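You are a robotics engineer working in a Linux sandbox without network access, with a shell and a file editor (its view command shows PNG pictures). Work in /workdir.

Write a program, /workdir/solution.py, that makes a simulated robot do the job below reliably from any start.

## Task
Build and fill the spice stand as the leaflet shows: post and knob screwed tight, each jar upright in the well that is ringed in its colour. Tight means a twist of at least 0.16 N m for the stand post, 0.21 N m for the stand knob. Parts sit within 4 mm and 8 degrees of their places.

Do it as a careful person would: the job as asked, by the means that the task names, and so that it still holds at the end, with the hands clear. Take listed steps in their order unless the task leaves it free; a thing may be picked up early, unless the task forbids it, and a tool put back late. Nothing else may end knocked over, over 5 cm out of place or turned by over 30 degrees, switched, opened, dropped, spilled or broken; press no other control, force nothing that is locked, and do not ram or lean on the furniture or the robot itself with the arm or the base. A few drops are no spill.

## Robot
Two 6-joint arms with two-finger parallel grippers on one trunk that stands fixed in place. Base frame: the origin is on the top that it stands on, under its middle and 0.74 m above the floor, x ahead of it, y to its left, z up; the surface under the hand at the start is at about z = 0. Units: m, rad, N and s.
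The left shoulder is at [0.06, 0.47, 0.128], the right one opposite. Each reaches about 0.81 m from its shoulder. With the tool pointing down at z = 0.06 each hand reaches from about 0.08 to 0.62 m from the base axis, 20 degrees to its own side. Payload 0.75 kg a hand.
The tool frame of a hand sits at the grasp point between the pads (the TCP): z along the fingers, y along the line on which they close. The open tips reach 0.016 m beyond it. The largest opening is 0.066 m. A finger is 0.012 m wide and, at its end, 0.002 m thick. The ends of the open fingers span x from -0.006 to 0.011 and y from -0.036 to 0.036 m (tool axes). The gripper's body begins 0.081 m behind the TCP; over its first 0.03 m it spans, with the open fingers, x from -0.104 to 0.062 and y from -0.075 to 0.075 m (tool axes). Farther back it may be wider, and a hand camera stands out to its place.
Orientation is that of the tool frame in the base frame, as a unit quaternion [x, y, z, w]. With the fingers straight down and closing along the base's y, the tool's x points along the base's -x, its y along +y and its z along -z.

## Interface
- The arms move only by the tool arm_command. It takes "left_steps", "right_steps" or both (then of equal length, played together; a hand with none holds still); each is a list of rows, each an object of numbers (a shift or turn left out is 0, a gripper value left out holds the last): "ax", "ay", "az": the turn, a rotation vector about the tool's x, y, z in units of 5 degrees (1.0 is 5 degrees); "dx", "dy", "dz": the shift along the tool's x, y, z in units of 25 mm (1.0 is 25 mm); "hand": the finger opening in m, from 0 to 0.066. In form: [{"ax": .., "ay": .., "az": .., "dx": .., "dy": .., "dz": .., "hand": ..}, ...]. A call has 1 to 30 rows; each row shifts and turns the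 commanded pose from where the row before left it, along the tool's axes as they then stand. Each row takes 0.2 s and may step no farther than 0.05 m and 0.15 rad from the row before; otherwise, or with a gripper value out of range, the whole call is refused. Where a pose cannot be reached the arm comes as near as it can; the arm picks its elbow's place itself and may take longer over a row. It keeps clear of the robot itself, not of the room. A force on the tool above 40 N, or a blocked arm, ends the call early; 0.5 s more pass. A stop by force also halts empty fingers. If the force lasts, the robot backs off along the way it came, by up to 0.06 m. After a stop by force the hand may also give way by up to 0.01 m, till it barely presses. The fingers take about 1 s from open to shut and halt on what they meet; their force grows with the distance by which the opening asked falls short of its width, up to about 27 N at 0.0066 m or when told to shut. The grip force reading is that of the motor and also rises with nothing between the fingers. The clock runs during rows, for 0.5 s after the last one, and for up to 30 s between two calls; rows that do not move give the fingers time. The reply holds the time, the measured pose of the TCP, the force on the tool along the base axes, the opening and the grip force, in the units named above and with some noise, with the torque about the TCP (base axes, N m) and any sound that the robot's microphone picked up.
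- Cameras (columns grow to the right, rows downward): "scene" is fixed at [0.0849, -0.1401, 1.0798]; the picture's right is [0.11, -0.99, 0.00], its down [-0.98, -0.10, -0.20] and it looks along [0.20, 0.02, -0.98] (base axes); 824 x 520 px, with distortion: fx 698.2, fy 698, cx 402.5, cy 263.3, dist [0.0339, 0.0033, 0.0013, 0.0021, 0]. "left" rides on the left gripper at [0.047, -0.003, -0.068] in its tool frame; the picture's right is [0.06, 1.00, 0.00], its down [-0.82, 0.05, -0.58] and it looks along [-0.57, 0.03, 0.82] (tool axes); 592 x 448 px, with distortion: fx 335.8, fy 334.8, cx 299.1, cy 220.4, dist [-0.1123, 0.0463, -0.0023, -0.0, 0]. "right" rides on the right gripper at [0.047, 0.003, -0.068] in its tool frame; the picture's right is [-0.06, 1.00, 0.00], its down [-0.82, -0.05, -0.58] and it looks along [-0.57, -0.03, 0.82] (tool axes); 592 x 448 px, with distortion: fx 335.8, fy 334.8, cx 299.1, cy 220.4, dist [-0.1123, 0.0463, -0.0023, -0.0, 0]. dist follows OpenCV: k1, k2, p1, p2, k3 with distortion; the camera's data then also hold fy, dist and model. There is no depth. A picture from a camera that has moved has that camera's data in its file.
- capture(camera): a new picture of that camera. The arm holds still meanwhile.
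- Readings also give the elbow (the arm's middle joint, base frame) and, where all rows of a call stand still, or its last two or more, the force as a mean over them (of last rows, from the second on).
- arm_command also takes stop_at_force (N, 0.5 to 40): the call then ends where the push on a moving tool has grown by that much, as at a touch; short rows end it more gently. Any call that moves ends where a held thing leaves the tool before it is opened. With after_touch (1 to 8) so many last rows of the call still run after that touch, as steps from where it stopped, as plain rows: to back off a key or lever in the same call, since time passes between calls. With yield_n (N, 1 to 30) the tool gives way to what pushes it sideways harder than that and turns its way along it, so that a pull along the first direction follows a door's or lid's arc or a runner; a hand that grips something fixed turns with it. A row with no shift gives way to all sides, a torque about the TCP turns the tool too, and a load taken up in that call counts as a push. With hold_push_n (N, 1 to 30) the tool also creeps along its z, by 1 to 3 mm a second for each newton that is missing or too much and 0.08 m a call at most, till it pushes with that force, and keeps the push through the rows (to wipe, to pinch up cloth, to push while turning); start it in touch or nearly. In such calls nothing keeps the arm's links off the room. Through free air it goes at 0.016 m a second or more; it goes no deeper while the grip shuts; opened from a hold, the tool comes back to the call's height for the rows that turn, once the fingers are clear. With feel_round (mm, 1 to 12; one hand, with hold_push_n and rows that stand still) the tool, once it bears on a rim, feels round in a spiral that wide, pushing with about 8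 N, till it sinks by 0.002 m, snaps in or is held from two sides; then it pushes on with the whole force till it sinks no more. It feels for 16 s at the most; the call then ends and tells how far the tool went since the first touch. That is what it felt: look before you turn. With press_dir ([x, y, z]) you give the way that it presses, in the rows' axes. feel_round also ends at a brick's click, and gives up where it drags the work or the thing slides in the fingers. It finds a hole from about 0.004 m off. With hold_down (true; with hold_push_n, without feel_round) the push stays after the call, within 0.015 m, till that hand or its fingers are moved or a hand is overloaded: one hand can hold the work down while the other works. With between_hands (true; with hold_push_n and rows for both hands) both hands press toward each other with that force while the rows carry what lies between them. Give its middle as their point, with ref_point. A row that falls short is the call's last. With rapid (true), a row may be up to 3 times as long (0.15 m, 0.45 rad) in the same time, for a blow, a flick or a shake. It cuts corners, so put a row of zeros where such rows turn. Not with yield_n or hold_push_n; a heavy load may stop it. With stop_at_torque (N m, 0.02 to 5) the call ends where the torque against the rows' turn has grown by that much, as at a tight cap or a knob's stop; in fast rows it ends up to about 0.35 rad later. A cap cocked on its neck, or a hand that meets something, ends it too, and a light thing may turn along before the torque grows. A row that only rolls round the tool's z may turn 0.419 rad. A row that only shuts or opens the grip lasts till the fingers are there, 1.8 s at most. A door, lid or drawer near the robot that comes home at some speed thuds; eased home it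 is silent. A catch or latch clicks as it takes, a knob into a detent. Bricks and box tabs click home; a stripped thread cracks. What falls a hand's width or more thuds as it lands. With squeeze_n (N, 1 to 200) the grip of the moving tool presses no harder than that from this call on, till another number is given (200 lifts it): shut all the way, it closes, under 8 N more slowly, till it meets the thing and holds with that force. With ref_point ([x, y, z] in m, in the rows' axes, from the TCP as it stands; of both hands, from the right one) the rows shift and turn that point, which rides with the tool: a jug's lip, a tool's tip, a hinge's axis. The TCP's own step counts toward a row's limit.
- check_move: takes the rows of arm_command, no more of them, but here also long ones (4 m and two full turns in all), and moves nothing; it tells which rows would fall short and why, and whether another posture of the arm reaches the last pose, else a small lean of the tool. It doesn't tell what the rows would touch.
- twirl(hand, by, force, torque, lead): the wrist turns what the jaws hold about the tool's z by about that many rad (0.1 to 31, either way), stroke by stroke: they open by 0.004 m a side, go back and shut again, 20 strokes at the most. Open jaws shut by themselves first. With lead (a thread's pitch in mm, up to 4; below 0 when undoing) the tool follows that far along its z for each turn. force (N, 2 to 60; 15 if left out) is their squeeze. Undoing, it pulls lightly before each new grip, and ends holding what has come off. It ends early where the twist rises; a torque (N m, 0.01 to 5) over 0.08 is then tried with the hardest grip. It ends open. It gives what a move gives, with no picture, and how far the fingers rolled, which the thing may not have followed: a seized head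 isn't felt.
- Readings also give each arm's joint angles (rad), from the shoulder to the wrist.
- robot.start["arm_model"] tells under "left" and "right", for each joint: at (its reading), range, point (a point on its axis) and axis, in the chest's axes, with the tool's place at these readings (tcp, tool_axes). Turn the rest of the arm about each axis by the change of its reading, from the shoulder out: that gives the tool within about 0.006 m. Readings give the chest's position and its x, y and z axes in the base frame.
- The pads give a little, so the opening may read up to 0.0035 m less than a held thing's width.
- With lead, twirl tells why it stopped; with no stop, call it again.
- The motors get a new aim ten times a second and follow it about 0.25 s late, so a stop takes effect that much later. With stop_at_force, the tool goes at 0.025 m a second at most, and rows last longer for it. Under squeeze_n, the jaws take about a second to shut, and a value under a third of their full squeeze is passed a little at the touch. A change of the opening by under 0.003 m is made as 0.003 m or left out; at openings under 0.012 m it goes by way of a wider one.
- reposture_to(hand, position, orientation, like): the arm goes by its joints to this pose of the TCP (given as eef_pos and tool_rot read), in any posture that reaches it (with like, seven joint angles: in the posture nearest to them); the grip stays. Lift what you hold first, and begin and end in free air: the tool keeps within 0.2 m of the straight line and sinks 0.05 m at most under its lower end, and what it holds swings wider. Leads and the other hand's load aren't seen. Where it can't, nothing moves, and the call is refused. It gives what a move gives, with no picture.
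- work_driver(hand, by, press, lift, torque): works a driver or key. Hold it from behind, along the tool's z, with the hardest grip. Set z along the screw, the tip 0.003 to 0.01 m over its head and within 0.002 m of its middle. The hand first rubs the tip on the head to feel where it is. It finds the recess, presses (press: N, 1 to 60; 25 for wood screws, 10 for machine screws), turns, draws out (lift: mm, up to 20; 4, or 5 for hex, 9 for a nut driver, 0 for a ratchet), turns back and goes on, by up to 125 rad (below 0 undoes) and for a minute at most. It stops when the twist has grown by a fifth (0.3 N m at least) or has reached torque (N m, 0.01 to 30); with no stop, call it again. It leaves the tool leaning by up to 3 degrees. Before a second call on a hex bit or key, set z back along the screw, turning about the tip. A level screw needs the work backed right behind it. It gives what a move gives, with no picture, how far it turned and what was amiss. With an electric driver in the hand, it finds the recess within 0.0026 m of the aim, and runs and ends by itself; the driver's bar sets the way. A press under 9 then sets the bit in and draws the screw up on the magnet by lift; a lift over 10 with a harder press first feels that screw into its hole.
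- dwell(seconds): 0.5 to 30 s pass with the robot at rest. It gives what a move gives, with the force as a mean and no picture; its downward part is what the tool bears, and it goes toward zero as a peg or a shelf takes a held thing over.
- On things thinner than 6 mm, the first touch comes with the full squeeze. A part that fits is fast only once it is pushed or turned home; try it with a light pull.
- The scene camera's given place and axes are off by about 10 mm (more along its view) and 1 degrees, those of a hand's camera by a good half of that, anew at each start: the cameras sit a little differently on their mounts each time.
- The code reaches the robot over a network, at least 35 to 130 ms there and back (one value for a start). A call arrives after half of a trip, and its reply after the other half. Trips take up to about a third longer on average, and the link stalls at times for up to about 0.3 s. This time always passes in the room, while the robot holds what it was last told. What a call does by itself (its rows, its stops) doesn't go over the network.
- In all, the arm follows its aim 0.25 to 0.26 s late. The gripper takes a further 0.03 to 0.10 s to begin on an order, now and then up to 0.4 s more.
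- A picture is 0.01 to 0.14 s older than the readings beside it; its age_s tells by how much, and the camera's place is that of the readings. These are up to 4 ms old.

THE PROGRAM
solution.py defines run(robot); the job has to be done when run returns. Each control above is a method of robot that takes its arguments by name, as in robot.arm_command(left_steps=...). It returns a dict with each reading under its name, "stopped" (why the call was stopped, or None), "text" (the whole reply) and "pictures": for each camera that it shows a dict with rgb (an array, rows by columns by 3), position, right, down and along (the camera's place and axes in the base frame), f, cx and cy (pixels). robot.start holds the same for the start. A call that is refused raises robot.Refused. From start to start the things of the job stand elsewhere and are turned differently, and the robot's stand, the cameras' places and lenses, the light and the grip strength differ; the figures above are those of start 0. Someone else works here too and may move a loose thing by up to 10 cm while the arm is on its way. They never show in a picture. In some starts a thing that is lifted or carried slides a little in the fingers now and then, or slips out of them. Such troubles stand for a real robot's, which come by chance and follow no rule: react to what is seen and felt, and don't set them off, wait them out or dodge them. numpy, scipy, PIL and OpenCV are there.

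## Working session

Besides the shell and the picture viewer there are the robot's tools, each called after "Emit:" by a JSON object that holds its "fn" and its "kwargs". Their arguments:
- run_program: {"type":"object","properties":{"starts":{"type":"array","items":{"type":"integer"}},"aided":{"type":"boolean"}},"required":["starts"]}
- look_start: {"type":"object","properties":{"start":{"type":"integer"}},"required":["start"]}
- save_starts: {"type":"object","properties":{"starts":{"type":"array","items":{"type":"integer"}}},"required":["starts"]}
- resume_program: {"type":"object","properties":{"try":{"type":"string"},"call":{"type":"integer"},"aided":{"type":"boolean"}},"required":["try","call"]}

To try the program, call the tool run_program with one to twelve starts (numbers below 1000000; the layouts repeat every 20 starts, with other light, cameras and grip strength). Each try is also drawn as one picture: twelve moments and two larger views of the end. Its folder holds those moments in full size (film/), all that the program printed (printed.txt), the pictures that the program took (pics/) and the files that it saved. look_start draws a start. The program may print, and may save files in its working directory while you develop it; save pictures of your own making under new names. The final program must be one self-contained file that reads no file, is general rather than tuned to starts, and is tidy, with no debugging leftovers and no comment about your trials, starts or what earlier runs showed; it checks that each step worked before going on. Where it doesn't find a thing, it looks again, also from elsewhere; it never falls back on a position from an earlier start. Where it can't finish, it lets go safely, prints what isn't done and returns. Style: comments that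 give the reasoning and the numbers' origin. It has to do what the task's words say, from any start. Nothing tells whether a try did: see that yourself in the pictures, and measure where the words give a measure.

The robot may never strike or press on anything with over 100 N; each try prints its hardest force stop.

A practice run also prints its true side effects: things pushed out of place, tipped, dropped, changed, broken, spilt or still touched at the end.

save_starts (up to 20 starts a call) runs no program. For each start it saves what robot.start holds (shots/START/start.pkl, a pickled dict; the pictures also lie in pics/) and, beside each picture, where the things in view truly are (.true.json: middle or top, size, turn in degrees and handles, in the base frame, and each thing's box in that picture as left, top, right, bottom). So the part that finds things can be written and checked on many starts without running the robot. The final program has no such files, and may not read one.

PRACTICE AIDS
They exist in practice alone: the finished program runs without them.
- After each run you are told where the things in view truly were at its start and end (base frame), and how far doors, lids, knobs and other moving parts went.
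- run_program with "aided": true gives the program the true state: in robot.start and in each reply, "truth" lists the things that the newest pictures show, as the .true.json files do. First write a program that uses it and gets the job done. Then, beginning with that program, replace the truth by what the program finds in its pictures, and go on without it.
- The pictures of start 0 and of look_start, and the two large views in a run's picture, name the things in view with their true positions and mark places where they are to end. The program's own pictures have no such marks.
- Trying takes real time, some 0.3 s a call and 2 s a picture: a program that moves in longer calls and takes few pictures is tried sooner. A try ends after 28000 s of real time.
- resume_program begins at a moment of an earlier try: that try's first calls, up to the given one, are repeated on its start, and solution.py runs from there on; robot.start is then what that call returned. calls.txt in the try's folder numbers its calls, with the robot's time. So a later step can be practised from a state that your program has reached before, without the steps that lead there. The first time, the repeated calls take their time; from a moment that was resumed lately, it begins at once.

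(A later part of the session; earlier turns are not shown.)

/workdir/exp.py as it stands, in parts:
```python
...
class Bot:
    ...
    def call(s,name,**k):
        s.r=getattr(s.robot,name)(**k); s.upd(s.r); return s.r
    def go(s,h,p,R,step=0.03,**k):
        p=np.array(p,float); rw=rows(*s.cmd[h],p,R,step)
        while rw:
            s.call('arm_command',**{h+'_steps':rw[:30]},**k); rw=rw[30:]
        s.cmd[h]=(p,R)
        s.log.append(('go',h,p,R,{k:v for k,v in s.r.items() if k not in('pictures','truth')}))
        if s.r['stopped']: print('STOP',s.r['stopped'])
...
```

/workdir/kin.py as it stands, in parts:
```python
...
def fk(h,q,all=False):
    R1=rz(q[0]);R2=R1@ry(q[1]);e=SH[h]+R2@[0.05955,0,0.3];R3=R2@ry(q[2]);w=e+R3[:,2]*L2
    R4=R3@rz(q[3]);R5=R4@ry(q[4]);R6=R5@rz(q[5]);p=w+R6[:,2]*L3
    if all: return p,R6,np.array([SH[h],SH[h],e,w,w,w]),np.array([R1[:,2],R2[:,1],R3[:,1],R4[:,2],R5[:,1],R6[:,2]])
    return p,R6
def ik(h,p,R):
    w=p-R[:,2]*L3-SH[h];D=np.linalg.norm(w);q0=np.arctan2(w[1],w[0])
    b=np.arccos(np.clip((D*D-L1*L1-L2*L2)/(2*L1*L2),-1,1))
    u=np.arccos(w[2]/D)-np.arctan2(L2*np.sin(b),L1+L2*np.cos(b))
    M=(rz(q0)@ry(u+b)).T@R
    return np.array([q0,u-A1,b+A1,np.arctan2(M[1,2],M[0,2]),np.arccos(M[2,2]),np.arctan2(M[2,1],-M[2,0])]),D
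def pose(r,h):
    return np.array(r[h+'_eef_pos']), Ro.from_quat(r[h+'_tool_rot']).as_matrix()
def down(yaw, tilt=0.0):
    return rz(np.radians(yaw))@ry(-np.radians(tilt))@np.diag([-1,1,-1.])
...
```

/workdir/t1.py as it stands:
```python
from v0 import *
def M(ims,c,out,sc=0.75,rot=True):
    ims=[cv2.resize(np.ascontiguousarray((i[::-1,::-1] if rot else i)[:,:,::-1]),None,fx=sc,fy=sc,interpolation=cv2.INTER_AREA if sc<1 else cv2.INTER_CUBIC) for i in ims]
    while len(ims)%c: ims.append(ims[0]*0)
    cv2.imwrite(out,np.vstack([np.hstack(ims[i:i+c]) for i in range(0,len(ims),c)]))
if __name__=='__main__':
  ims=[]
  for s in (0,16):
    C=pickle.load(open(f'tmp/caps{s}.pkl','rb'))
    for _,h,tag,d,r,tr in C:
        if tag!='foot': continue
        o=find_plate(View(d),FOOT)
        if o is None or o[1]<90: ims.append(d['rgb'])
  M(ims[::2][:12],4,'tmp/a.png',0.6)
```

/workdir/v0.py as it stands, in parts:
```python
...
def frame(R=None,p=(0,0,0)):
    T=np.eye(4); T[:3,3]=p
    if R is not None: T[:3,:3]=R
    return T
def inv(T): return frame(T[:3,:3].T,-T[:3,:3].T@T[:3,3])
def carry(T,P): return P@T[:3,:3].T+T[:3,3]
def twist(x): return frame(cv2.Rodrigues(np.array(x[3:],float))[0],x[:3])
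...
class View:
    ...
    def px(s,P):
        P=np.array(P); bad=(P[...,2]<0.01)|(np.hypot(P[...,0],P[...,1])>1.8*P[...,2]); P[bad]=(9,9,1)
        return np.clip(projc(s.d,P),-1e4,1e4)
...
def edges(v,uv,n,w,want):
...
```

View /workdir/tmp/a.png

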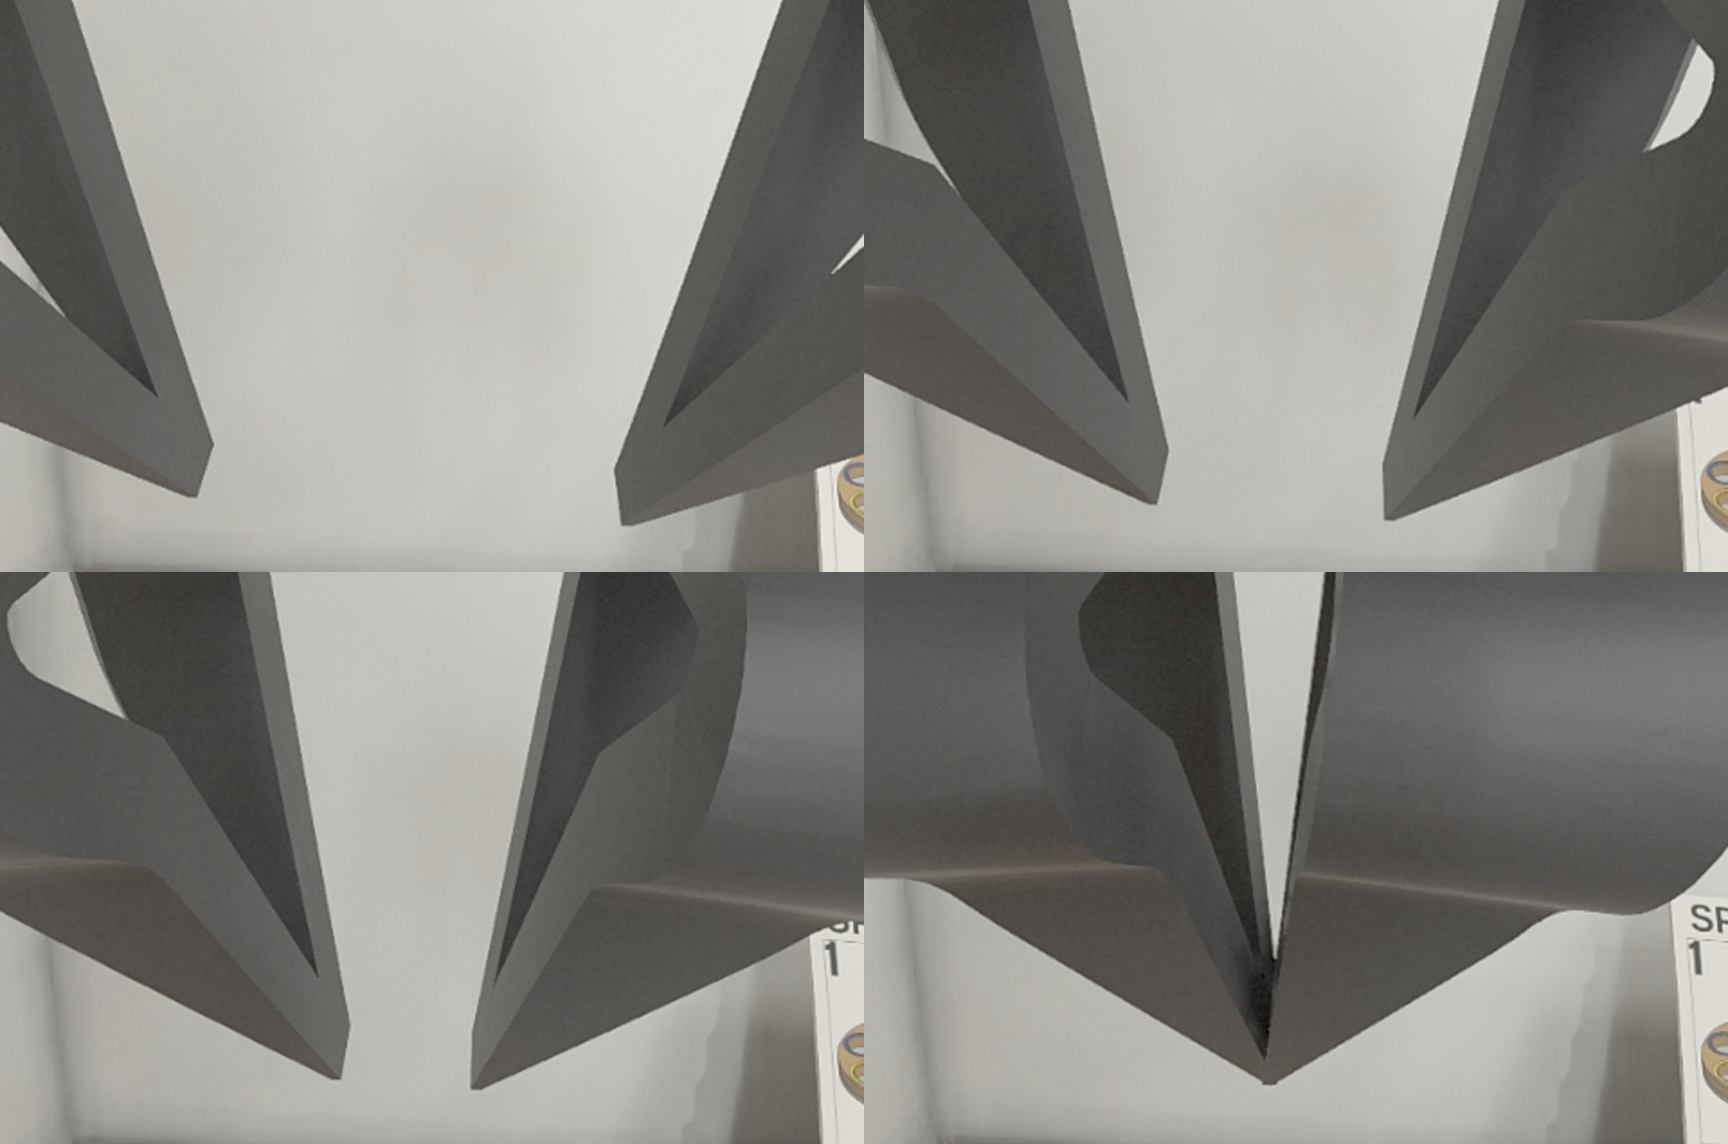

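```bash
cd /workdir; cat > t4.py <<'EOF'
from t1 import *
mounts={(0,'right'):(-4.7,-2.4,3.4,.3,.2,0),(0,'left'):(-5.7,-3.7,-2.2,-.7,0,-.2),(4,'right'):(-2.7,-2.1,13.1,-.1,.1,.1),(4,'left'):(.6,-6.6,2.4,-.1,.1,.3),(16,'right'):(1.4,4.6,-7.8,-.6,0,.1),(16,'left'):(1.3,2.2,-5.1,0,.1,.3),(9,'right'):(5.4,.4,-6.9,-.4,-.1,-.2),(9,'left'):(5.1,10,6,.5,.3,.4)}
def fmodel(g,gap):
    xb,yb,sbx,sby,xa,ya,sax,say,zt=g
    P=[];T=[]
    for s in (1,-1):
        m=np.array([1,s,1]); o=np.array([0,gap/2,0])
        B=np.array([xb,yb,zt]);A=np.array([xa,yb,zt]);A2=np.array([xa,ya,zt])
        for a,b,n in ((B+[sbx*.06,sby*.06,-.06],B,20),(B,A,8),(A2,A2+[sax*.04,say*.04,-.04],20)):
            t=np.linspace(0.1,0.9,n)[:,None]; P.append((a+t*(b-a)+o)*m); T.append(np.tile((b-a)*m*s/np.linalg.norm(b-a),(n,1)))
    return np.vstack(P),np.vstack(T)
V=[]
for i,(s,h) in enumerate(mounts):
    C=pickle.load(open(f'tmp/caps{s}.pkl','rb'))
    for e in [e for e in C if e[2]=='finger' and e[1]==h][:4]:
        v=View(e[3]); M0=inv(frame(*pose(e[4],h)[::-1]))@v.pose
        V.append((i,v,M0,e[4][h+'_finger_gap']))
        if e[4][h+'_finger_gap']>0.06: print(s,h,M0[:3,3],M0[:3,2])
m0=np.array([np.r_[np.array(m[:3])/1000,np.radians(m[3:])] for m in mounts.values()])
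x=np.r_[-0.0035,-0.001,-0.36,0.06,0.0085,0,0.36,0.4,0.016,m0.ravel()]
M00={}
for i,v,M0,gap in V: M00.setdefault(i,M0)
dark=lambda A,B:(A.sum(-1)<170)*(B.sum(-1)>A.sum(-1)+60)
for w in (25,15,8,4,2,1.5):
    E=[]
    for i,v,M0,gap in V:
        P,T=fmodel(x[:9],gap);Tc=inv(M00[i]@twist(x[9+6*i:15+6*i]));uv=v.px(carry(Tc,P));t=v.px(carry(Tc,P+1e-4*T))-uv;n=np.c_[t[:,1],-t[:,0]];n/=np.linalg.norm(n,axis=1)[:,None]+1e-12
        s,sc=edges(v,uv,n,w,dark);E.append((uv+s[:,None]*n,n,sc>0.3))
    def res(x):
        o=[((v.px(carry(inv(M00[i]@twist(x[9+6*i:15+6*i])),fmodel(x[:9],gap)[0]))-e)*n).sum(1)[ok] for (i,v,M0,gap),(e,n,ok) in zip(V,E)]
        return np.r_[np.concatenate(o),((x[9:].reshape(-1,6)-m0)/([0.004]*3+[0.02]*3)).ravel()*w/4]
    o=least_squares(res,x,loss='cauchy',f_scale=w/4,x_scale='jac');x=o.x
    print(w,len(o.fun),np.median(abs(o.fun)),x[:9]*1000)
d=x[9:].reshape(-1,6)-m0; print(np.c_[d[:,:3]*1000,np.degrees(d[:,3:])].round(2))
ims=[]
for i,v,M0,gap in V[:8:2]:
    im=v.d['rgb'].copy()
    for q in v.px(carry(inv(M00[i]@twist(x[9+6*i:15+6*i])),fmodel(x[:9],gap)[0])): cv2.circle(im,tuple(q.round().astype(int).tolist()),1,(255,0,0),-1)
    ims.append(im)
M(ims,2,'tmp/a.png',1)
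EOF
python3 t4.py
```

```text
0 right [ 0.0471  0.0024 -0.0675] [-0.5744 -0.0334  0.8179]
0 left [ 0.0468 -0.0027 -0.0692] [-0.5733  0.0374  0.8185]
4 right [ 0.0478  0.0034 -0.0681] [-0.5766 -0.035   0.8163]
4 left [ 0.0466 -0.0029 -0.0693] [-0.5754  0.0348  0.8172]
16 right [ 0.0471  0.0025 -0.0673] [-0.5742 -0.0344  0.818 ]
16 left [ 0.047  -0.0029 -0.0691] [-0.5737  0.034   0.8184]
9 right [ 0.0479  0.0029 -0.0685] [-0.5739 -0.0342  0.8182]
9 left [ 0.0471 -0.0033 -0.0685] [-0.5736  0.0337  0.8184]
25 2821 0.27604951519277376 [  -0.9925   -0.0143 -366.9682  101.9183    9.296     2.3334  189.2458  528.5276   14.8909]
15 2957 0.1445894112364664 [  -0.9771   -0.1011 -367.6878  104.1147    8.9832    1.485   201.4649  432.6993   14.698 ]
8 2923 0.12371055644921024 [  -0.9629   -0.1136 -363.505   102.3105    8.9554    1.6616  199.3814  445.1567   14.6586]
4 2908 0.11786171713303081 [  -0.9943   -0.1108 -362.2606  101.973     8.9278    1.6619  199.7171  445.1015   14.6553]
2 2906 0.1123065410231998 [  -1.0518   -0.1116 -361.3637  101.9416    8.8399    1.7474  201.4177  442.4254   14.6225]
1.5 2905 0.10877189680776592 [  -1.0599   -0.1129 -361.1784  101.9428    8.8121    1.8057  201.9743  441.1833   14.6125]
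[[ 0.82 -0.47 -0.36 -0.09 -0.29  0.09]
 [ 1.57  1.22  0.48 -0.14  0.11 -0.35]
 [-0.15  0.52 -0.17  0.03 -0.27 -0.04]
 [ 0.92  0.89  0.91  0.2   0.1  -0.28]
 [ 0.41  0.43 -0.82 -0.12 -0.24  0.24]
 [-0.66 -1.57  0.18 -0.16  0.33 -0.16]
 [-0.1   0.8   0.8  -0.02 -0.11 -0.27]
 [-1.42 -2.78 -1.04 -0.4   0.64 -0.62]]
```

View /workdir/tmp/a.png

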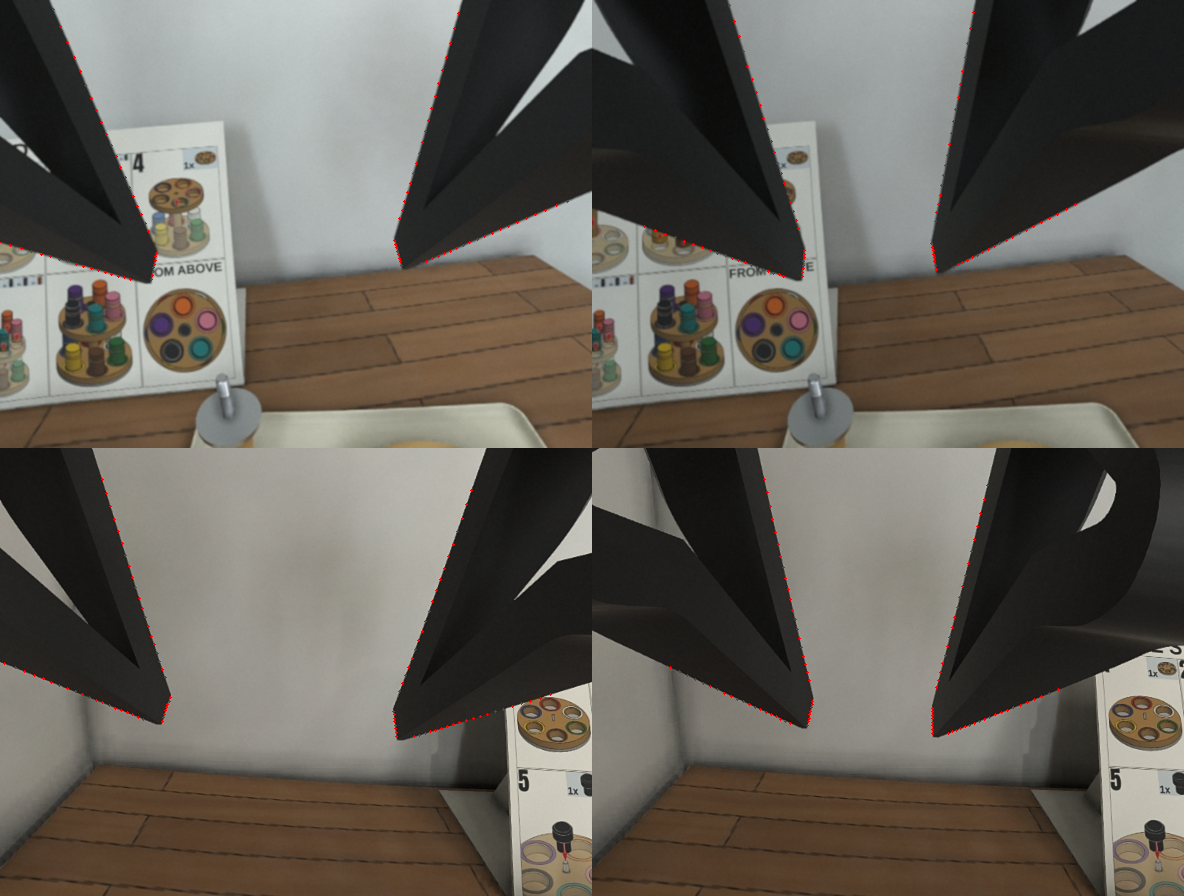

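```bash
cd /workdir; cat > t5.py <<'EOF'
from t1 import *
# side elevations: rectify onto the upright plane through the thing's axis, with the calibrated camera
mounts={(0,'left'):(-5.7,-3.7,-2.2,-.7,0,-.2)}
C=pickle.load(open('tmp/caps0.pkl','rb'))
g=lambda i:(255*(i/255.)**0.65).astype(np.uint8)
a=[e for e in C if e[2]=='side'][0][3]['rgb']
b=cv2.imread('runs/003_start4/pics/026_right.png')[:,:,::-1]
C=pickle.load(open('tmp/caps4.pkl','rb'))
k=[e for e in C if e[2]=='knob'][2][3]['rgb']
p=[e for e in C if e[2]=='post'][2][3]['rgb']
M([g(a[20:320,200:400]),g(b[148:448,220:420]),g(k[148:448,200:400]),g(p[148:448,200:400])],4,'tmp/a.png',2.4)
EOF
python3 t5.py
```

```text
(no output)
```

View /workdir/tmp/a.png

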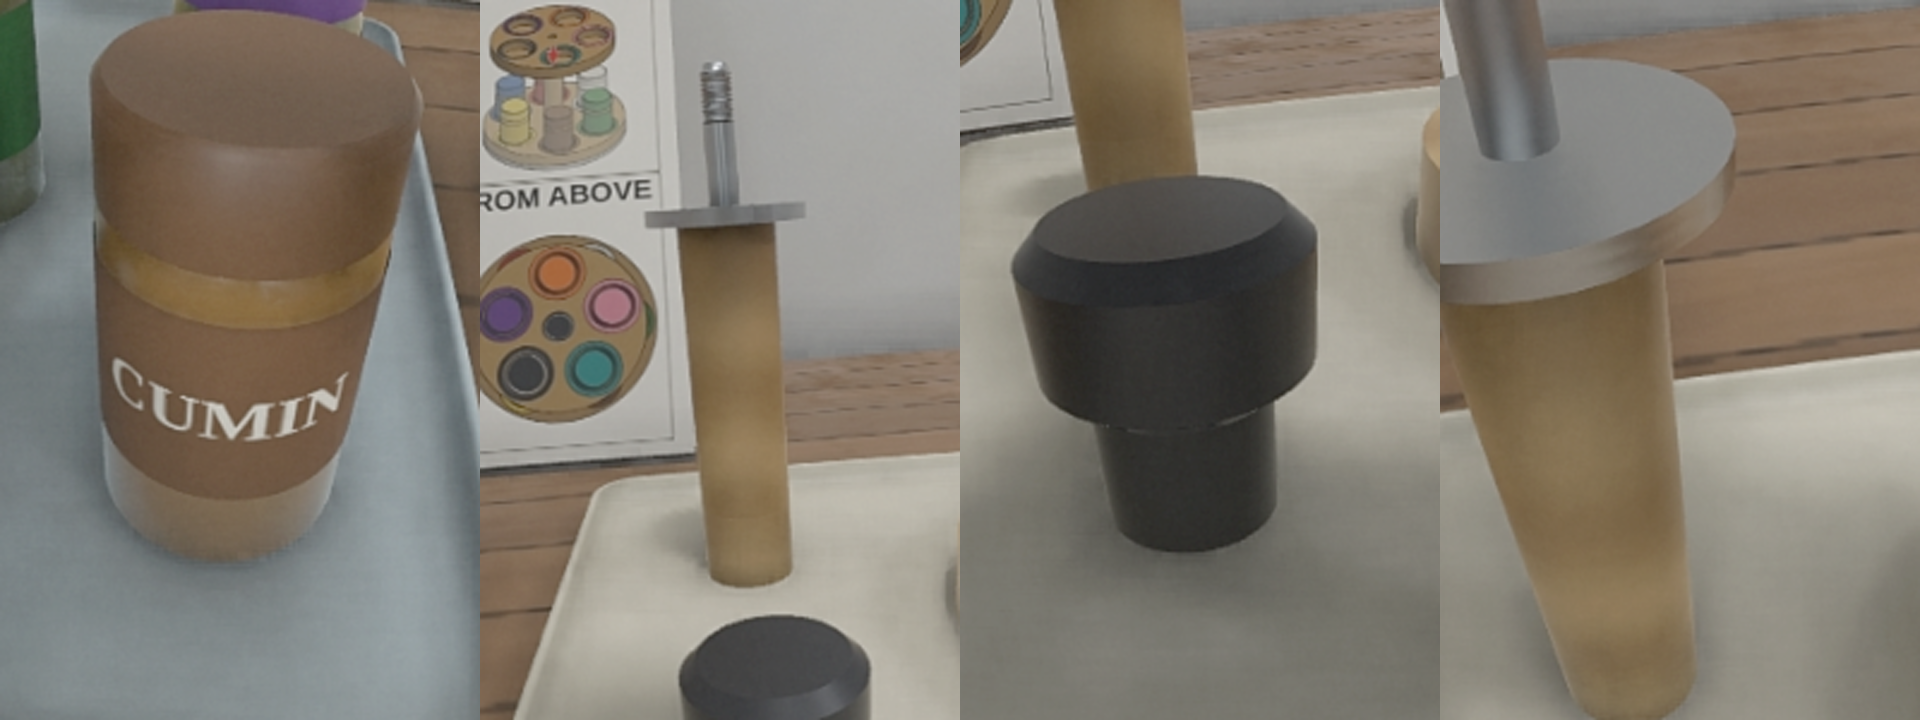

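```bash
cd /workdir; cat > solution.py <<'EOF'
import sys; sys.path.insert(0,'/workdir')
from exp import *
def run(robot):
    b=Bot(robot); out=[]
    for h in ('left','right'):
        p,R=b.cmd[h]; b.go(h,[p[0],p[1],max(p[2],0.24)],R)
    b.go('left',[0.33,0.42,0.26],down(0))
    for h,P,yaw in (('right',[0.33,-0.07,0.2],55),('right',[0.33,-0.35,0.22],20),('left',[0.33,0.02,0.2],-55)):
        b.go(h,P,down(yaw)); q0=ik(h,*b.cmd[h])[0]
        seq=[0,10,20,30,26,22,18,14,10,6,2,-2,-6,-10,-14,-18,-22,-26,-30,-34,-38,-38,-38,-30,-22,-14,-6,2,10,18,26,34,34,34,0,-40,0,40]
        for a in seq:
            qc=q0+a/1000; b.go(h,*fk(h,qc))
            q=np.delete(b.r[h+'_joint angles'],2)*([-1,1,1,-1,1,-1] if h=='left' else 1)
            out.append((h,P,a,(q-q0)*1000,b.r[h+'_contact_force'],b.r[h+'_ft_torque']))
            print(h,a,((q-q0)*1000).round(0),b.r[h+'_contact_force'],b.r[h+'_ft_torque'])
        r=b.call('dwell',seconds=5); q=np.delete(b.r[h+'_joint angles'],2)*([-1,1,1,-1,1,-1] if h=='left' else 1); print('dwell',((q-q0)*1000).round(0))
    pickle.dump(out,open('log.pkl','wb'))
EOF
```

```text
(no output)
```

Emit:
{"fn": "run_program", "kwargs": {"starts": [4,13]}}

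```text
start 4: the program ran to its end; ended at 124 s after 123 calls; force stops 0; side effects: none; picture: runs/005_start4/film.png
truly, at the start (base frame, m): spice stand foot middle [0.332, -0.062, 0.022], turned -86.0 degrees; spice tier middle [0.33, -0.396, 0.014], turned -63.0 degrees; green oregano jar middle [0.34, 0.226, 0.042], turned -4.0 degrees; white sea salt jar middle [0.262, 0.295, 0.042], turned 3.0 degrees; red paprika jar middle [0.418, 0.158, 0.042], turned 10.0 degrees; blue thyme jar middle [0.334, 0.37, 0.042], turned 17.0 degrees; yellow mustard jar middle [0.412, 0.302, 0.042], turned -4.0 degrees; brown cumin jar middle [0.268, 0.151, 0.042], turned 3.0 degrees; orange cayenne jar middle [0.259, 0.367, 0.042], turned 10.0 degrees; purple sage jar middle [0.343, 0.155, 0.042], turned 17.0 degrees; black allspice jar middle [0.265, 0.223, 0.042], turned -4.0 degrees; teal parsley jar middle [0.408, 0.374, 0.042], turned 3.0 degrees; pink ginger jar middle [0.337, 0.298, 0.042], turned 10.0 degrees; stand post middle [0.38, -0.254, 0.074], turned -88.0 degrees; stand knob middle [0.27, -0.258, 0.023], turned -88.0 degrees; cream parts tray middle [0.329, -0.356, 0.01], turned -88.0 degrees
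truly, at the end (base frame, m): spice stand foot middle [0.332, -0.062, 0.022], turned -86.0 degrees; spice tier middle [0.33, -0.396, 0.014], turned -63.0 degrees; green oregano jar middle [0.34, 0.226, 0.042], turned -4.0 degrees; white sea salt jar middle [0.262, 0.295, 0.042], turned 3.0 degrees; red paprika jar middle [0.418, 0.158, 0.042], turned 10.0 degrees; blue thyme jar middle [0.334, 0.37, 0.042], turned 17.0 degrees; yellow mustard jar middle [0.412, 0.302, 0.042], turned -4.0 degrees; brown cumin jar middle [0.268, 0.151, 0.042], turned 3.0 degrees; orange cayenne jar middle [0.259, 0.367, 0.042], turned 10.0 degrees; purple sage jar middle [0.343, 0.155, 0.042], turned 17.0 degrees; black allspice jar middle [0.265, 0.223, 0.042], turned -4.0 degrees; teal parsley jar middle [0.408, 0.374, 0.042], turned 3.0 degrees; pink ginger jar middle [0.337, 0.298, 0.042], turned 10.0 degrees; stand post middle [0.38, -0.254, 0.074], turned -88.0 degrees; stand knob middle [0.27, -0.258, 0.023], turned -88.0 degrees; cream parts tray middle [0.329, -0.356, 0.01], turned -88.0 degrees
.0] [0.08, 0.01, 0.01]
left 18 [16. 35. 15. 24. 24. 19.] [2.5, -4.3, 3.0] [0.13, 0.04, -0.04]
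left 14 [14. 37.  3. 17. 26. 16.] [-3.0, 6.2, -3.9] [0.02, -0.02, 0.02]
left 10 [  9.  39. -20.  17.  31.  11.] [-3.7, 8.4, -4.2] [-0.05, -0.08, -0.02]
left 6 [  5.  39. -32.  17.  31.   5.] [-1.1, 3.1, -1.7] [0.08, -0.04, -0.01]
left 2 [  2.  37. -23.  10.  17.   4.] [5.9, -8.6, 4.3] [0.19, 0.03, -0.02]
left -2 [ -3.  37. -28.  10.  16.  -2.] [2.4, -3.5, 0.5] [0.1, 0.01, 0.0]
left -6 [ -7.  37. -28.   5.  10.  -7.] [2.2, -3.7, 0.5] [0.17, 0.02, -0.03]
left -10 [-10.  37. -42.  -2.  14.  -7.] [0.7, -0.8, -0.9] [-0.04, -0.03, 0.04]
left -14 [-12.  37. -48.  -7.  12. -10.] [2.7, -6.4, 1.1] [0.14, 0.09, -0.04]
left -18 [-15.  37. -48.  -9.   5. -16.] [3.2, -4.6, -0.8] [0.15, 0.12, -0.03]
left -22 [-21.  30. -51. -16.   2. -23.] [-0.2, 1.1, -3.7] [-0.02, -0.09, -0.03]
left -26 [-24.  23. -48. -21.  -7. -23.] [6.6, -10.5, 3.3] [0.19, 0.0, 0.01]
left -30 [-29.  16. -46. -21. -14. -28.] [0.3, 0.7, -2.9] [0.02, -0.03, -0.03]
left -34 [-35.  16. -58. -24. -12. -35.] [1.3, -1.6, -1.5] [0.09, 0.0, 0.0]
left -38 [-38.  18. -79. -28.  -7. -36.] [0.4, 0.5, -2.9] [-0.03, -0.07, 0.01]
left -38 [-38.  18. -84. -28.  -7. -36.] [-1.1, 1.3, -3.6] [-0.1, -0.09, 0.04]
left -38 [-38.  18. -84. -28.  -7. -36.] [-0.6, 2.1, -2.2] [-0.1, -0.13, 0.04]
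left -30 [-38.  12. -63. -24. -16. -33.] [4.3, -9.7, 3.6] [-0.06, 0.02, -0.01]
left -22 [-28.  12. -60. -19.  -5. -23.] [4.0, -7.3, 2.4] [-0.16, -0.03, 0.0]
left -14 [-19.  12. -51. -12.  -2. -21.] [3.2, -5.1, 1.6] [-0.16, -0.1, 0.06]
left -6 [-12.  12. -48.  -5.  12.  -9.] [-1.6, 2.8, -0.7] [-0.17, -0.03, 0.01]
left 2 [ -5.  16. -39.   9.  16.   2.] [0.7, -0.7, 1.7] [-0.21, -0.08, -0.01]
left 10 [ 5. 18. -6. 14. 17.  5.] [1.9, -3.1, 3.5] [0.11, 0.12, -0.02]
left 18 [14. 23. 10. 23. 21. 16.] [-5.0, 9.2, -3.6] [-0.16, -0.07, 0.02]
left 26 [19. 32. 10. 30. 31. 25.] [1.7, -2.7, 2.8] [-0.02, 0.06, 0.02]
left 34 [33. 44. 12. 37. 44. 32.] [-3.7, 5.0, -2.1] [-0.14, -0.04, -0.05]
left 34 [33. 44. 12. 37. 44. 33.] [-3.8, 4.7, -1.3] [-0.2, -0.08, 0.03]
left 34 [33. 44. 12. 37. 44. 33.] [-4.0, 5.2, -1.7] [-0.19, -0.06, 0.02]
left 0 [  4.  46. -11.   7.  17.   7.] [0.8, 0.7, -3.2] [0.1, -0.04, -0.03]
left -40 [-38.  12. -60. -30. -23. -33.] [1.9, -3.0, -1.2] [0.19, 0.06, -0.01]
left 0 [ -1.  11. -16.   3.   3.   0.] [0.4, -4.3, 2.4] [-0.03, 0.08, -0.03]
left 40 [37. 37. 26. 42. 40. 40.] [0.2, -0.2, 1.9] [-0.14, -0.04, 0.02]
dwell [39. 40. 31. 42. 42. 40.]

start 13: the program ran to its end; ended at 120 s after 123 calls; force stops 0; side effects: none; picture: runs/005_start13/film.png
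truly, at the start (base frame, m): spice stand foot middle [0.346, -0.062, 0.022], turned -88.0 degrees; spice tier middle [0.346, -0.396, 0.014], turned -64.0 degrees; green oregano jar middle [0.32, 0.219, 0.042], turned -8.0 degrees; white sea salt jar middle [0.247, 0.293, 0.042], turned -1.0 degrees; red paprika jar middle [0.393, 0.144, 0.042], turned 6.0 degrees; blue thyme jar middle [0.324, 0.363, 0.042], turned 13.0 degrees; yellow mustard jar middle [0.397, 0.288, 0.042], turned -8.0 degrees; brown cumin jar middle [0.243, 0.149, 0.042], turned -1.0 degrees; orange cayenne jar middle [0.249, 0.365, 0.042], turned 6.0 degrees; purple sage jar middle [0.318, 0.147, 0.042], turned 13.0 degrees; black allspice jar middle [0.245, 0.221, 0.042], turned -8.0 degrees; teal parsley jar middle [0.399, 0.36, 0.042], turned -1.0 degrees; pink ginger jar middle [0.322, 0.291, 0.042], turned 6.0 degrees; stand post middle [0.399, -0.255, 0.074], turned -89.0 degrees; stand knob middle [0.289, -0.256, 0.023], turned -89.0 degrees; cream parts tray middle [0.346, -0.356, 0.01], turned -89.0 degrees
truly, at the end (base frame, m): spice stand foot middle [0.346, -0.062, 0.022], turned -88.0 degrees; spice tier middle [0.346, -0.396, 0.014], turned -64.0 degrees; green oregano jar middle [0.32, 0.219, 0.042], turned -8.0 degrees; red paprika jar middle [0.393, 0.144, 0.042], turned 6.0 degrees; blue thyme jar middle [0.324, 0.363, 0.042], turned 13.0 degrees; yellow mustard jar middle [0.397, 0.288, 0.042], turned -8.0 degrees; brown cumin jar middle [0.243, 0.149, 0.042], turned -1.0 degrees; orange cayenne jar middle [0.249, 0.365, 0.042], turned 6.0 degrees; purple sage jar middle [0.318, 0.147, 0.042], turned 13.0 degrees; black allspice jar middle [0.245, 0.221, 0.042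], turned -8.0 degrees; teal parsley jar middle [0.399, 0.36, 0.042], turned -1.0 degrees; pink ginger jar middle [0.322, 0.291, 0.042], turned 6.0 degrees; stand post middle [0.399, -0.255, 0.074], turned -89.0 degrees; stand knob middle [0.289, -0.256, 0.023], turned -89.0 degrees; cream parts tray middle [0.346, -0.356, 0.01], turned -89.0 degrees; pale blue jar tray middle [0.321, 0.255, 0.006], turned -92.0 degrees
12. 37. 37. 23.] [-6.4, 9.6, -3.4] [-0.01, -0.08, -0.03]
left 18 [16. 32.  7. 33. 33. 21.] [-3.0, 3.8, -1.4] [0.12, 0.05, 0.02]
left 14 [16. 32.  8. 26. 26. 18.] [-2.3, 3.4, -1.4] [0.0, -0.03, 0.01]
left 10 [11. 32.  7. 23. 23. 11.] [-2.3, 5.1, -2.2] [-0.01, -0.08, -0.06]
left 6 [  5.  30. -21.  19.  28.   7.] [-2.8, 6.3, -1.8] [0.01, -0.07, 0.04]
left 2 [ 0. 32.  1. 16.  3.  2.] [6.8, -10.6, 3.9] [0.21, 0.03, 0.01]
left -2 [-3. 30. -9. 10.  7. -2.] [0.2, -1.1, -1.4] [0.2, 0.07, 0.05]
left -6 [ -7.  30. -30.   5.  12.  -5.] [-1.6, 0.6, -1.7] [0.18, 0.01, 0.05]
left -10 [-12.  28. -44.   3.  14. -10.] [2.5, -3.0, 1.4] [0.16, 0.03, 0.01]
left -14 [-17.  28. -51.  -0.  10. -17.] [5.2, -7.3, 2.6] [0.18, 0.04, 0.01]
left -18 [-21.  28. -32.  -3.  -7. -19.] [6.5, -9.7, 3.5] [0.2, 0.04, -0.01]
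left -22 [-28.  26. -39.  -5.  -9. -21.] [-0.4, 0.7, -2.9] [-0.1, -0.07, 0.05]
left -26 [-28.  23. -44. -12. -16. -24.] [8.3, -13.4, 4.3] [0.2, 0.03, 0.01]
left -30 [-31.  21. -60. -17.  -7. -29.] [4.7, -7.6, 1.5] [0.17, 0.03, -0.02]
left -34 [-40.  19. -58. -19. -18. -35.] [7.3, -12.0, 3.9] [0.13, 0.05, 0.04]
left -38 [-40.  -0. -34. -26. -39. -35.] [6.8, -12.3, 4.1] [0.18, 0.03, 0.03]
left -38 [-40.  -3. -28. -26. -42. -35.] [6.6, -11.5, 4.0] [0.2, 0.09, -0.04]
left -38 [-40.  -3. -28. -26. -42. -35.] [7.0, -11.8, 4.2] [0.18, 0.04, 0.01]
left -30 [-36.  -3. -28. -23. -32. -31.] [0.2, -2.2, -1.4] [-0.1, -0.01, -0.02]
left -22 [-31.  -3. -16. -14. -23. -29.] [-2.8, 4.4, -4.2] [-0.14, -0.07, 0.0]
left -14 [-22.  -3. -20.  -5. -14. -17.] [2.4, -4.3, 3.2] [-0.03, 0.04, 0.04]
left -6 [-14.  -3.  -4.   2.  -9. -14.] [0.7, -1.5, 1.1] [-0.11, -0.02, -0.01]
left 2 [-3. -0. 15.  9. -4.  0.] [1.9, -3.3, 3.3] [0.14, 0.13, -0.02]
left 10 [ 5.  5. 20. 14.  3. 11.] [-2.3, 3.8, 0.2] [-0.08, 0.01, 0.02]
left 18 [ 9. 11. 31. 28.  7. 12.] [-2.3, 2.7, 0.4] [-0.18, -0.03, 0.01]
left 26 [19. 21. 31. 33. 17. 23.] [-0.3, 0.3, 1.1] [-0.09, -0.01, -0.03]
left 34 [26. 42. 26. 42. 40. 30.] [-6.6, 8.8, -2.9] [-0.18, -0.07, -0.01]
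left 34 [26. 42. 24. 42. 42. 30.] [-6.3, 9.2, -2.6] [-0.11, -0.02, 0.0]
left 34 [26. 42. 24. 42. 42. 30.] [-5.3, 7.7, -2.3] [-0.13, -0.02, 0.02]
left 0 [ -3.  40. -25.  12.  19.   0.] [-2.4, 3.7, -3.3] [0.05, 0.01, -0.03]
left -40 [-45.   7. -37. -28. -32. -40.] [1.6, -2.1, -2.4] [0.19, 0.03, -0.02]
left 0 [-7.  7. -2.  7.  3.  0.] [-4.5, 6.9, -3.3] [-0.18, -0.06, -0.01]
left 40 [32. 37. 34. 45. 37. 35.] [-0.1, -0.5, 1.6] [-0.16, -0.02, -0.05]
dwell [33. 39. 40. 47. 38. 35.]
```

```bash
cd /workdir; head -39 runs/005_start4/printed.txt; python3 -c "
from kin import *
for s in (4,13):
  L=pickle.load(open(f'runs/005_start{s}/log.pkl','rb'))
  for k in range(3):
    print(s,k)
    for i in (3,20,22,31,33,35,37): e=L[38*k+i]; print('   ',i,e[2],(e[2]-e[3]).round())
"
```

```text
right 0 [  2.   5.  -5. -12.  12.   7.] [-3.6, -3.7, -0.4] [-0.09, 0.1, -0.02]
right 10 [13. 14. -5. -9. 19.  7.] [-2.3, -2.6, -0.2] [0.08, -0.09, 0.0]
right 20 [21. 24.  0.  2. 27. 14.] [-0.1, 1.1, 2.6] [0.09, -0.14, 0.01]
right 30 [30. 34. 13. 14. 38. 30.] [0.7, -0.4, 1.6] [0.1, -0.07, 0.03]
right 26 [30. 36. 20. 14. 31. 30.] [2.4, 3.1, 3.3] [-0.1, 0.1, -0.01]
right 22 [28. 36. 20. 12. 29. 28.] [-0.5, -1.7, -0.4] [-0.07, 0.13, 0.01]
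right 18 [25. 36. 14.  7. 29. 27.] [-3.9, -4.6, -3.4] [-0.02, 0.07, -0.03]
right 14 [20. 36. 13.  3. 24. 21.] [-1.7, -2.1, -2.6] [-0.1, 0.15, 0.0]
right 10 [16. 36.  6.  2. 22. 18.] [-0.7, -1.7, -0.9] [-0.11, 0.13, 0.02]
right 6 [11. 36.  6.  0. 12. 13.] [2.2, 2.0, -0.3] [-0.15, 0.09, 0.01]
right 2 [  9.  36.   6. -10.   5.  13.] [4.1, 5.5, 0.9] [-0.06, 0.13, -0.02]
right -2 [  2.  36.  -3. -10.   7.   4.] [2.2, 3.0, -0.6] [-0.05, 0.11, -0.03]
right -6 [  2.  33.  -3. -16.  -2.  -0.] [4.6, 6.8, 1.4] [-0.07, 0.12, -0.03]
right -10 [ -3.  31. -15. -24.  -2.  -3.] [1.4, 2.8, -1.1] [-0.06, 0.07, -0.01]
right -14 [-10.  31. -19. -23.  -4.  -8.] [2.1, 4.1, -1.6] [-0.09, 0.07, -0.03]
right -18 [-12.  24. -19. -28.  -9. -10.] [2.8, 3.6, 0.1] [-0.04, 0.07, -0.02]
right -22 [-14.  22. -27. -30. -11. -14.] [-0.4, 0.4, -2.6] [0.02, 0.06, -0.02]
right -26 [-21.  20. -33. -33. -13. -19.] [0.1, 0.7, -2.3] [0.01, 0.04, -0.02]
right -30 [-26.  17. -40. -37. -14. -22.] [1.4, 2.3, -0.9] [-0.05, 0.13, -0.04]
right -34 [-28.  14. -43. -47. -18. -31.] [0.4, 0.3, -2.6] [-0.07, 0.06, 0.01]
right -38 [-31.   7. -43. -49. -23. -33.] [2.5, 4.2, -0.8] [-0.09, 0.13, -0.03]
right -38 [-33.   5. -45. -49. -23. -33.] [1.7, 4.1, 0.7] [-0.05, 0.12, -0.02]
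right -38 [-33.   5. -45. -49. -23. -33.] [2.2, 4.0, -0.3] [-0.13, 0.15, -0.05]
right -30 [-28.   5. -40. -49. -27. -29.] [5.4, 7.9, 2.8] [-0.06, -0.01, -0.01]
right -22 [-21.   3. -22. -35. -23. -22.] [5.4, 7.1, 3.4] [0.11, -0.1, 0.01]
right -14 [-12.   3. -15. -28. -16. -14.] [2.6, 2.9, 1.0] [0.09, -0.12, 0.04]
right -6 [ -5.   3. -15. -23.   0. -10.] [-0.4, 0.1, -0.3] [0.09, -0.12, -0.02]
right 2 [  4.   3. -10. -16.   7.  -1.] [0.8, 0.7, 2.0] [0.05, -0.11, -0.02]
right 10 [11. 14. -1. -5. 17.  7.] [-1.7, -4.2, -1.3] [0.09, -0.11, 0.01]
right 18 [20. 17.  7.  2. 20. 14.] [-0.5, -0.8, 1.6] [0.06, -0.13, -0.01]
right 26 [25. 24. 20. 12. 27. 20.] [1.3, 0.2, 2.2] [0.01, -0.04, 0.03]
right 34 [34. 31. 28. 16. 34. 32.] [-0.1, 0.1, 2.3] [0.09, -0.11, 0.04]
right 34 [35. 31. 28. 19. 34. 35.] [0.1, -0.6, 0.7] [0.11, -0.12, -0.02]
right 34 [35. 33. 30. 19. 34. 35.] [0.2, -0.9, 1.5] [0.09, -0.1, 0.02]
right 0 [ 2. 33.  6. -7. 10.  2.] [-0.2, -0.4, -3.2] [-0.12, 0.12, -0.02]
right -40 [-33.  -7. -29. -49. -32. -29.] [-0.5, 0.3, -2.5] [-0.06, 0.12, -0.04]
right 0 [  2.  -9.  -1. -19.   3.  -0.] [0.5, 1.3, 1.8] [0.03, -0.09, 0.01]
right 40 [41. 33. 37. 23. 41. 42.] [0.8, 1.1, 1.6] [0.03, -0.08, 0.08]
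dwell [41. 36. 39. 28. 43. 42.]
4 0
    3 30 [ 0. -4. 17. 16. -8.  0.]
    20 -38 [ -7. -45.   5.  11. -15.  -5.]
    22 -38 [ -5. -43.   7.  11. -15.  -5.]
    31 34 [ 0.  3.  6. 18. -0.  2.]
    33 34 [-1.  1.  4. 15. -0. -1.]
    35 -40 [ -7. -33. -11.   9.  -8. -11.]
    37 40 [-1.  7.  3. 17. -1. -2.]
4 1
    3 30 [-2.  3.  4. 11.  4.  1.]
    20 -38 [ -2. -23.  -2.   2.  -8.   0.]
    22 -38 [ -2. -21.  -1.   4.  -8.   0.]
    31 34 [-7.  4. 12. 11.  3. -5.]
    33 34 [-9.  4. 10. 10.  1. -5.]
    35 -40 [-15. -16.  -4.   7. -10. -16.]
    37 40 [ 1. 10.  2.  7.  9.  4.]
4 2
    3 30 [ 5.  2. 10. -1. -1. -0.]
    20 -38 [ -0. -56.  41. -10. -31.  -2.]
    22 -38 [ -0. -56.  46. -10. -31.  -2.]
    31 34 [  1. -10.  22.  -3. -10.   2.]
    33 34 [  1. -10.  22.  -3. -10.   1.]
    35 -40 [ -2. -52.  20. -10. -17.  -7.]
    37 40 [ 3.  3. 14. -2.  0. -0.]
13 0
    3 30 [-2.  1.  7. 16.  3.  3.]
    20 -38 [-10. -43. -11.  14.  -4. -12.]
    22 -38 [ -9. -43.  -9.  14.  -4.  -5.]
    31 34 [-3.  5. -3. 18.  5. -1.]
    33 34 [-3.  3. -3. 18.  5. -1.]
    35 -40 [ -4. -41.  -6.   9. -13.   1.]
    37 40 [ 1.  9. -6. 19. 11.  3.]
13 1
    3 30 [-4. 14. -1. 11.  9.  1.]
    20 -38 [ -7. -19. -15.   9.   2.  -4.]
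    22 -38 [ -7. -19. -13.   9.   2.  -4.]
    31 34 [-4. 12. -0. 11. 10. -5.]
    33 34 [-4. 12. -2. 10. 10. -5.]
    35 -40 [ -9. -20. -10.   2.  -8.  -9.]
    37 40 [-1. 20. -6. 12. 14.  3.]
13 2
    3 30 [ 7.  7. -8. -7.  9.  7.]
    20 -38 [  2. -38.  -4. -12.   1.  -3.]
    22 -38 [  2. -35. -10. -12.   4.  -3.]
    31 34 [ 8. -8.  8. -8. -6.  4.]
    33 34 [ 8. -8. 10. -8. -8.  4.]
    35 -40 [  5. -47.  -3. -12.  -8.  -0.]
    37 40 [ 8.  3.  6. -5.  3.  5.]
```

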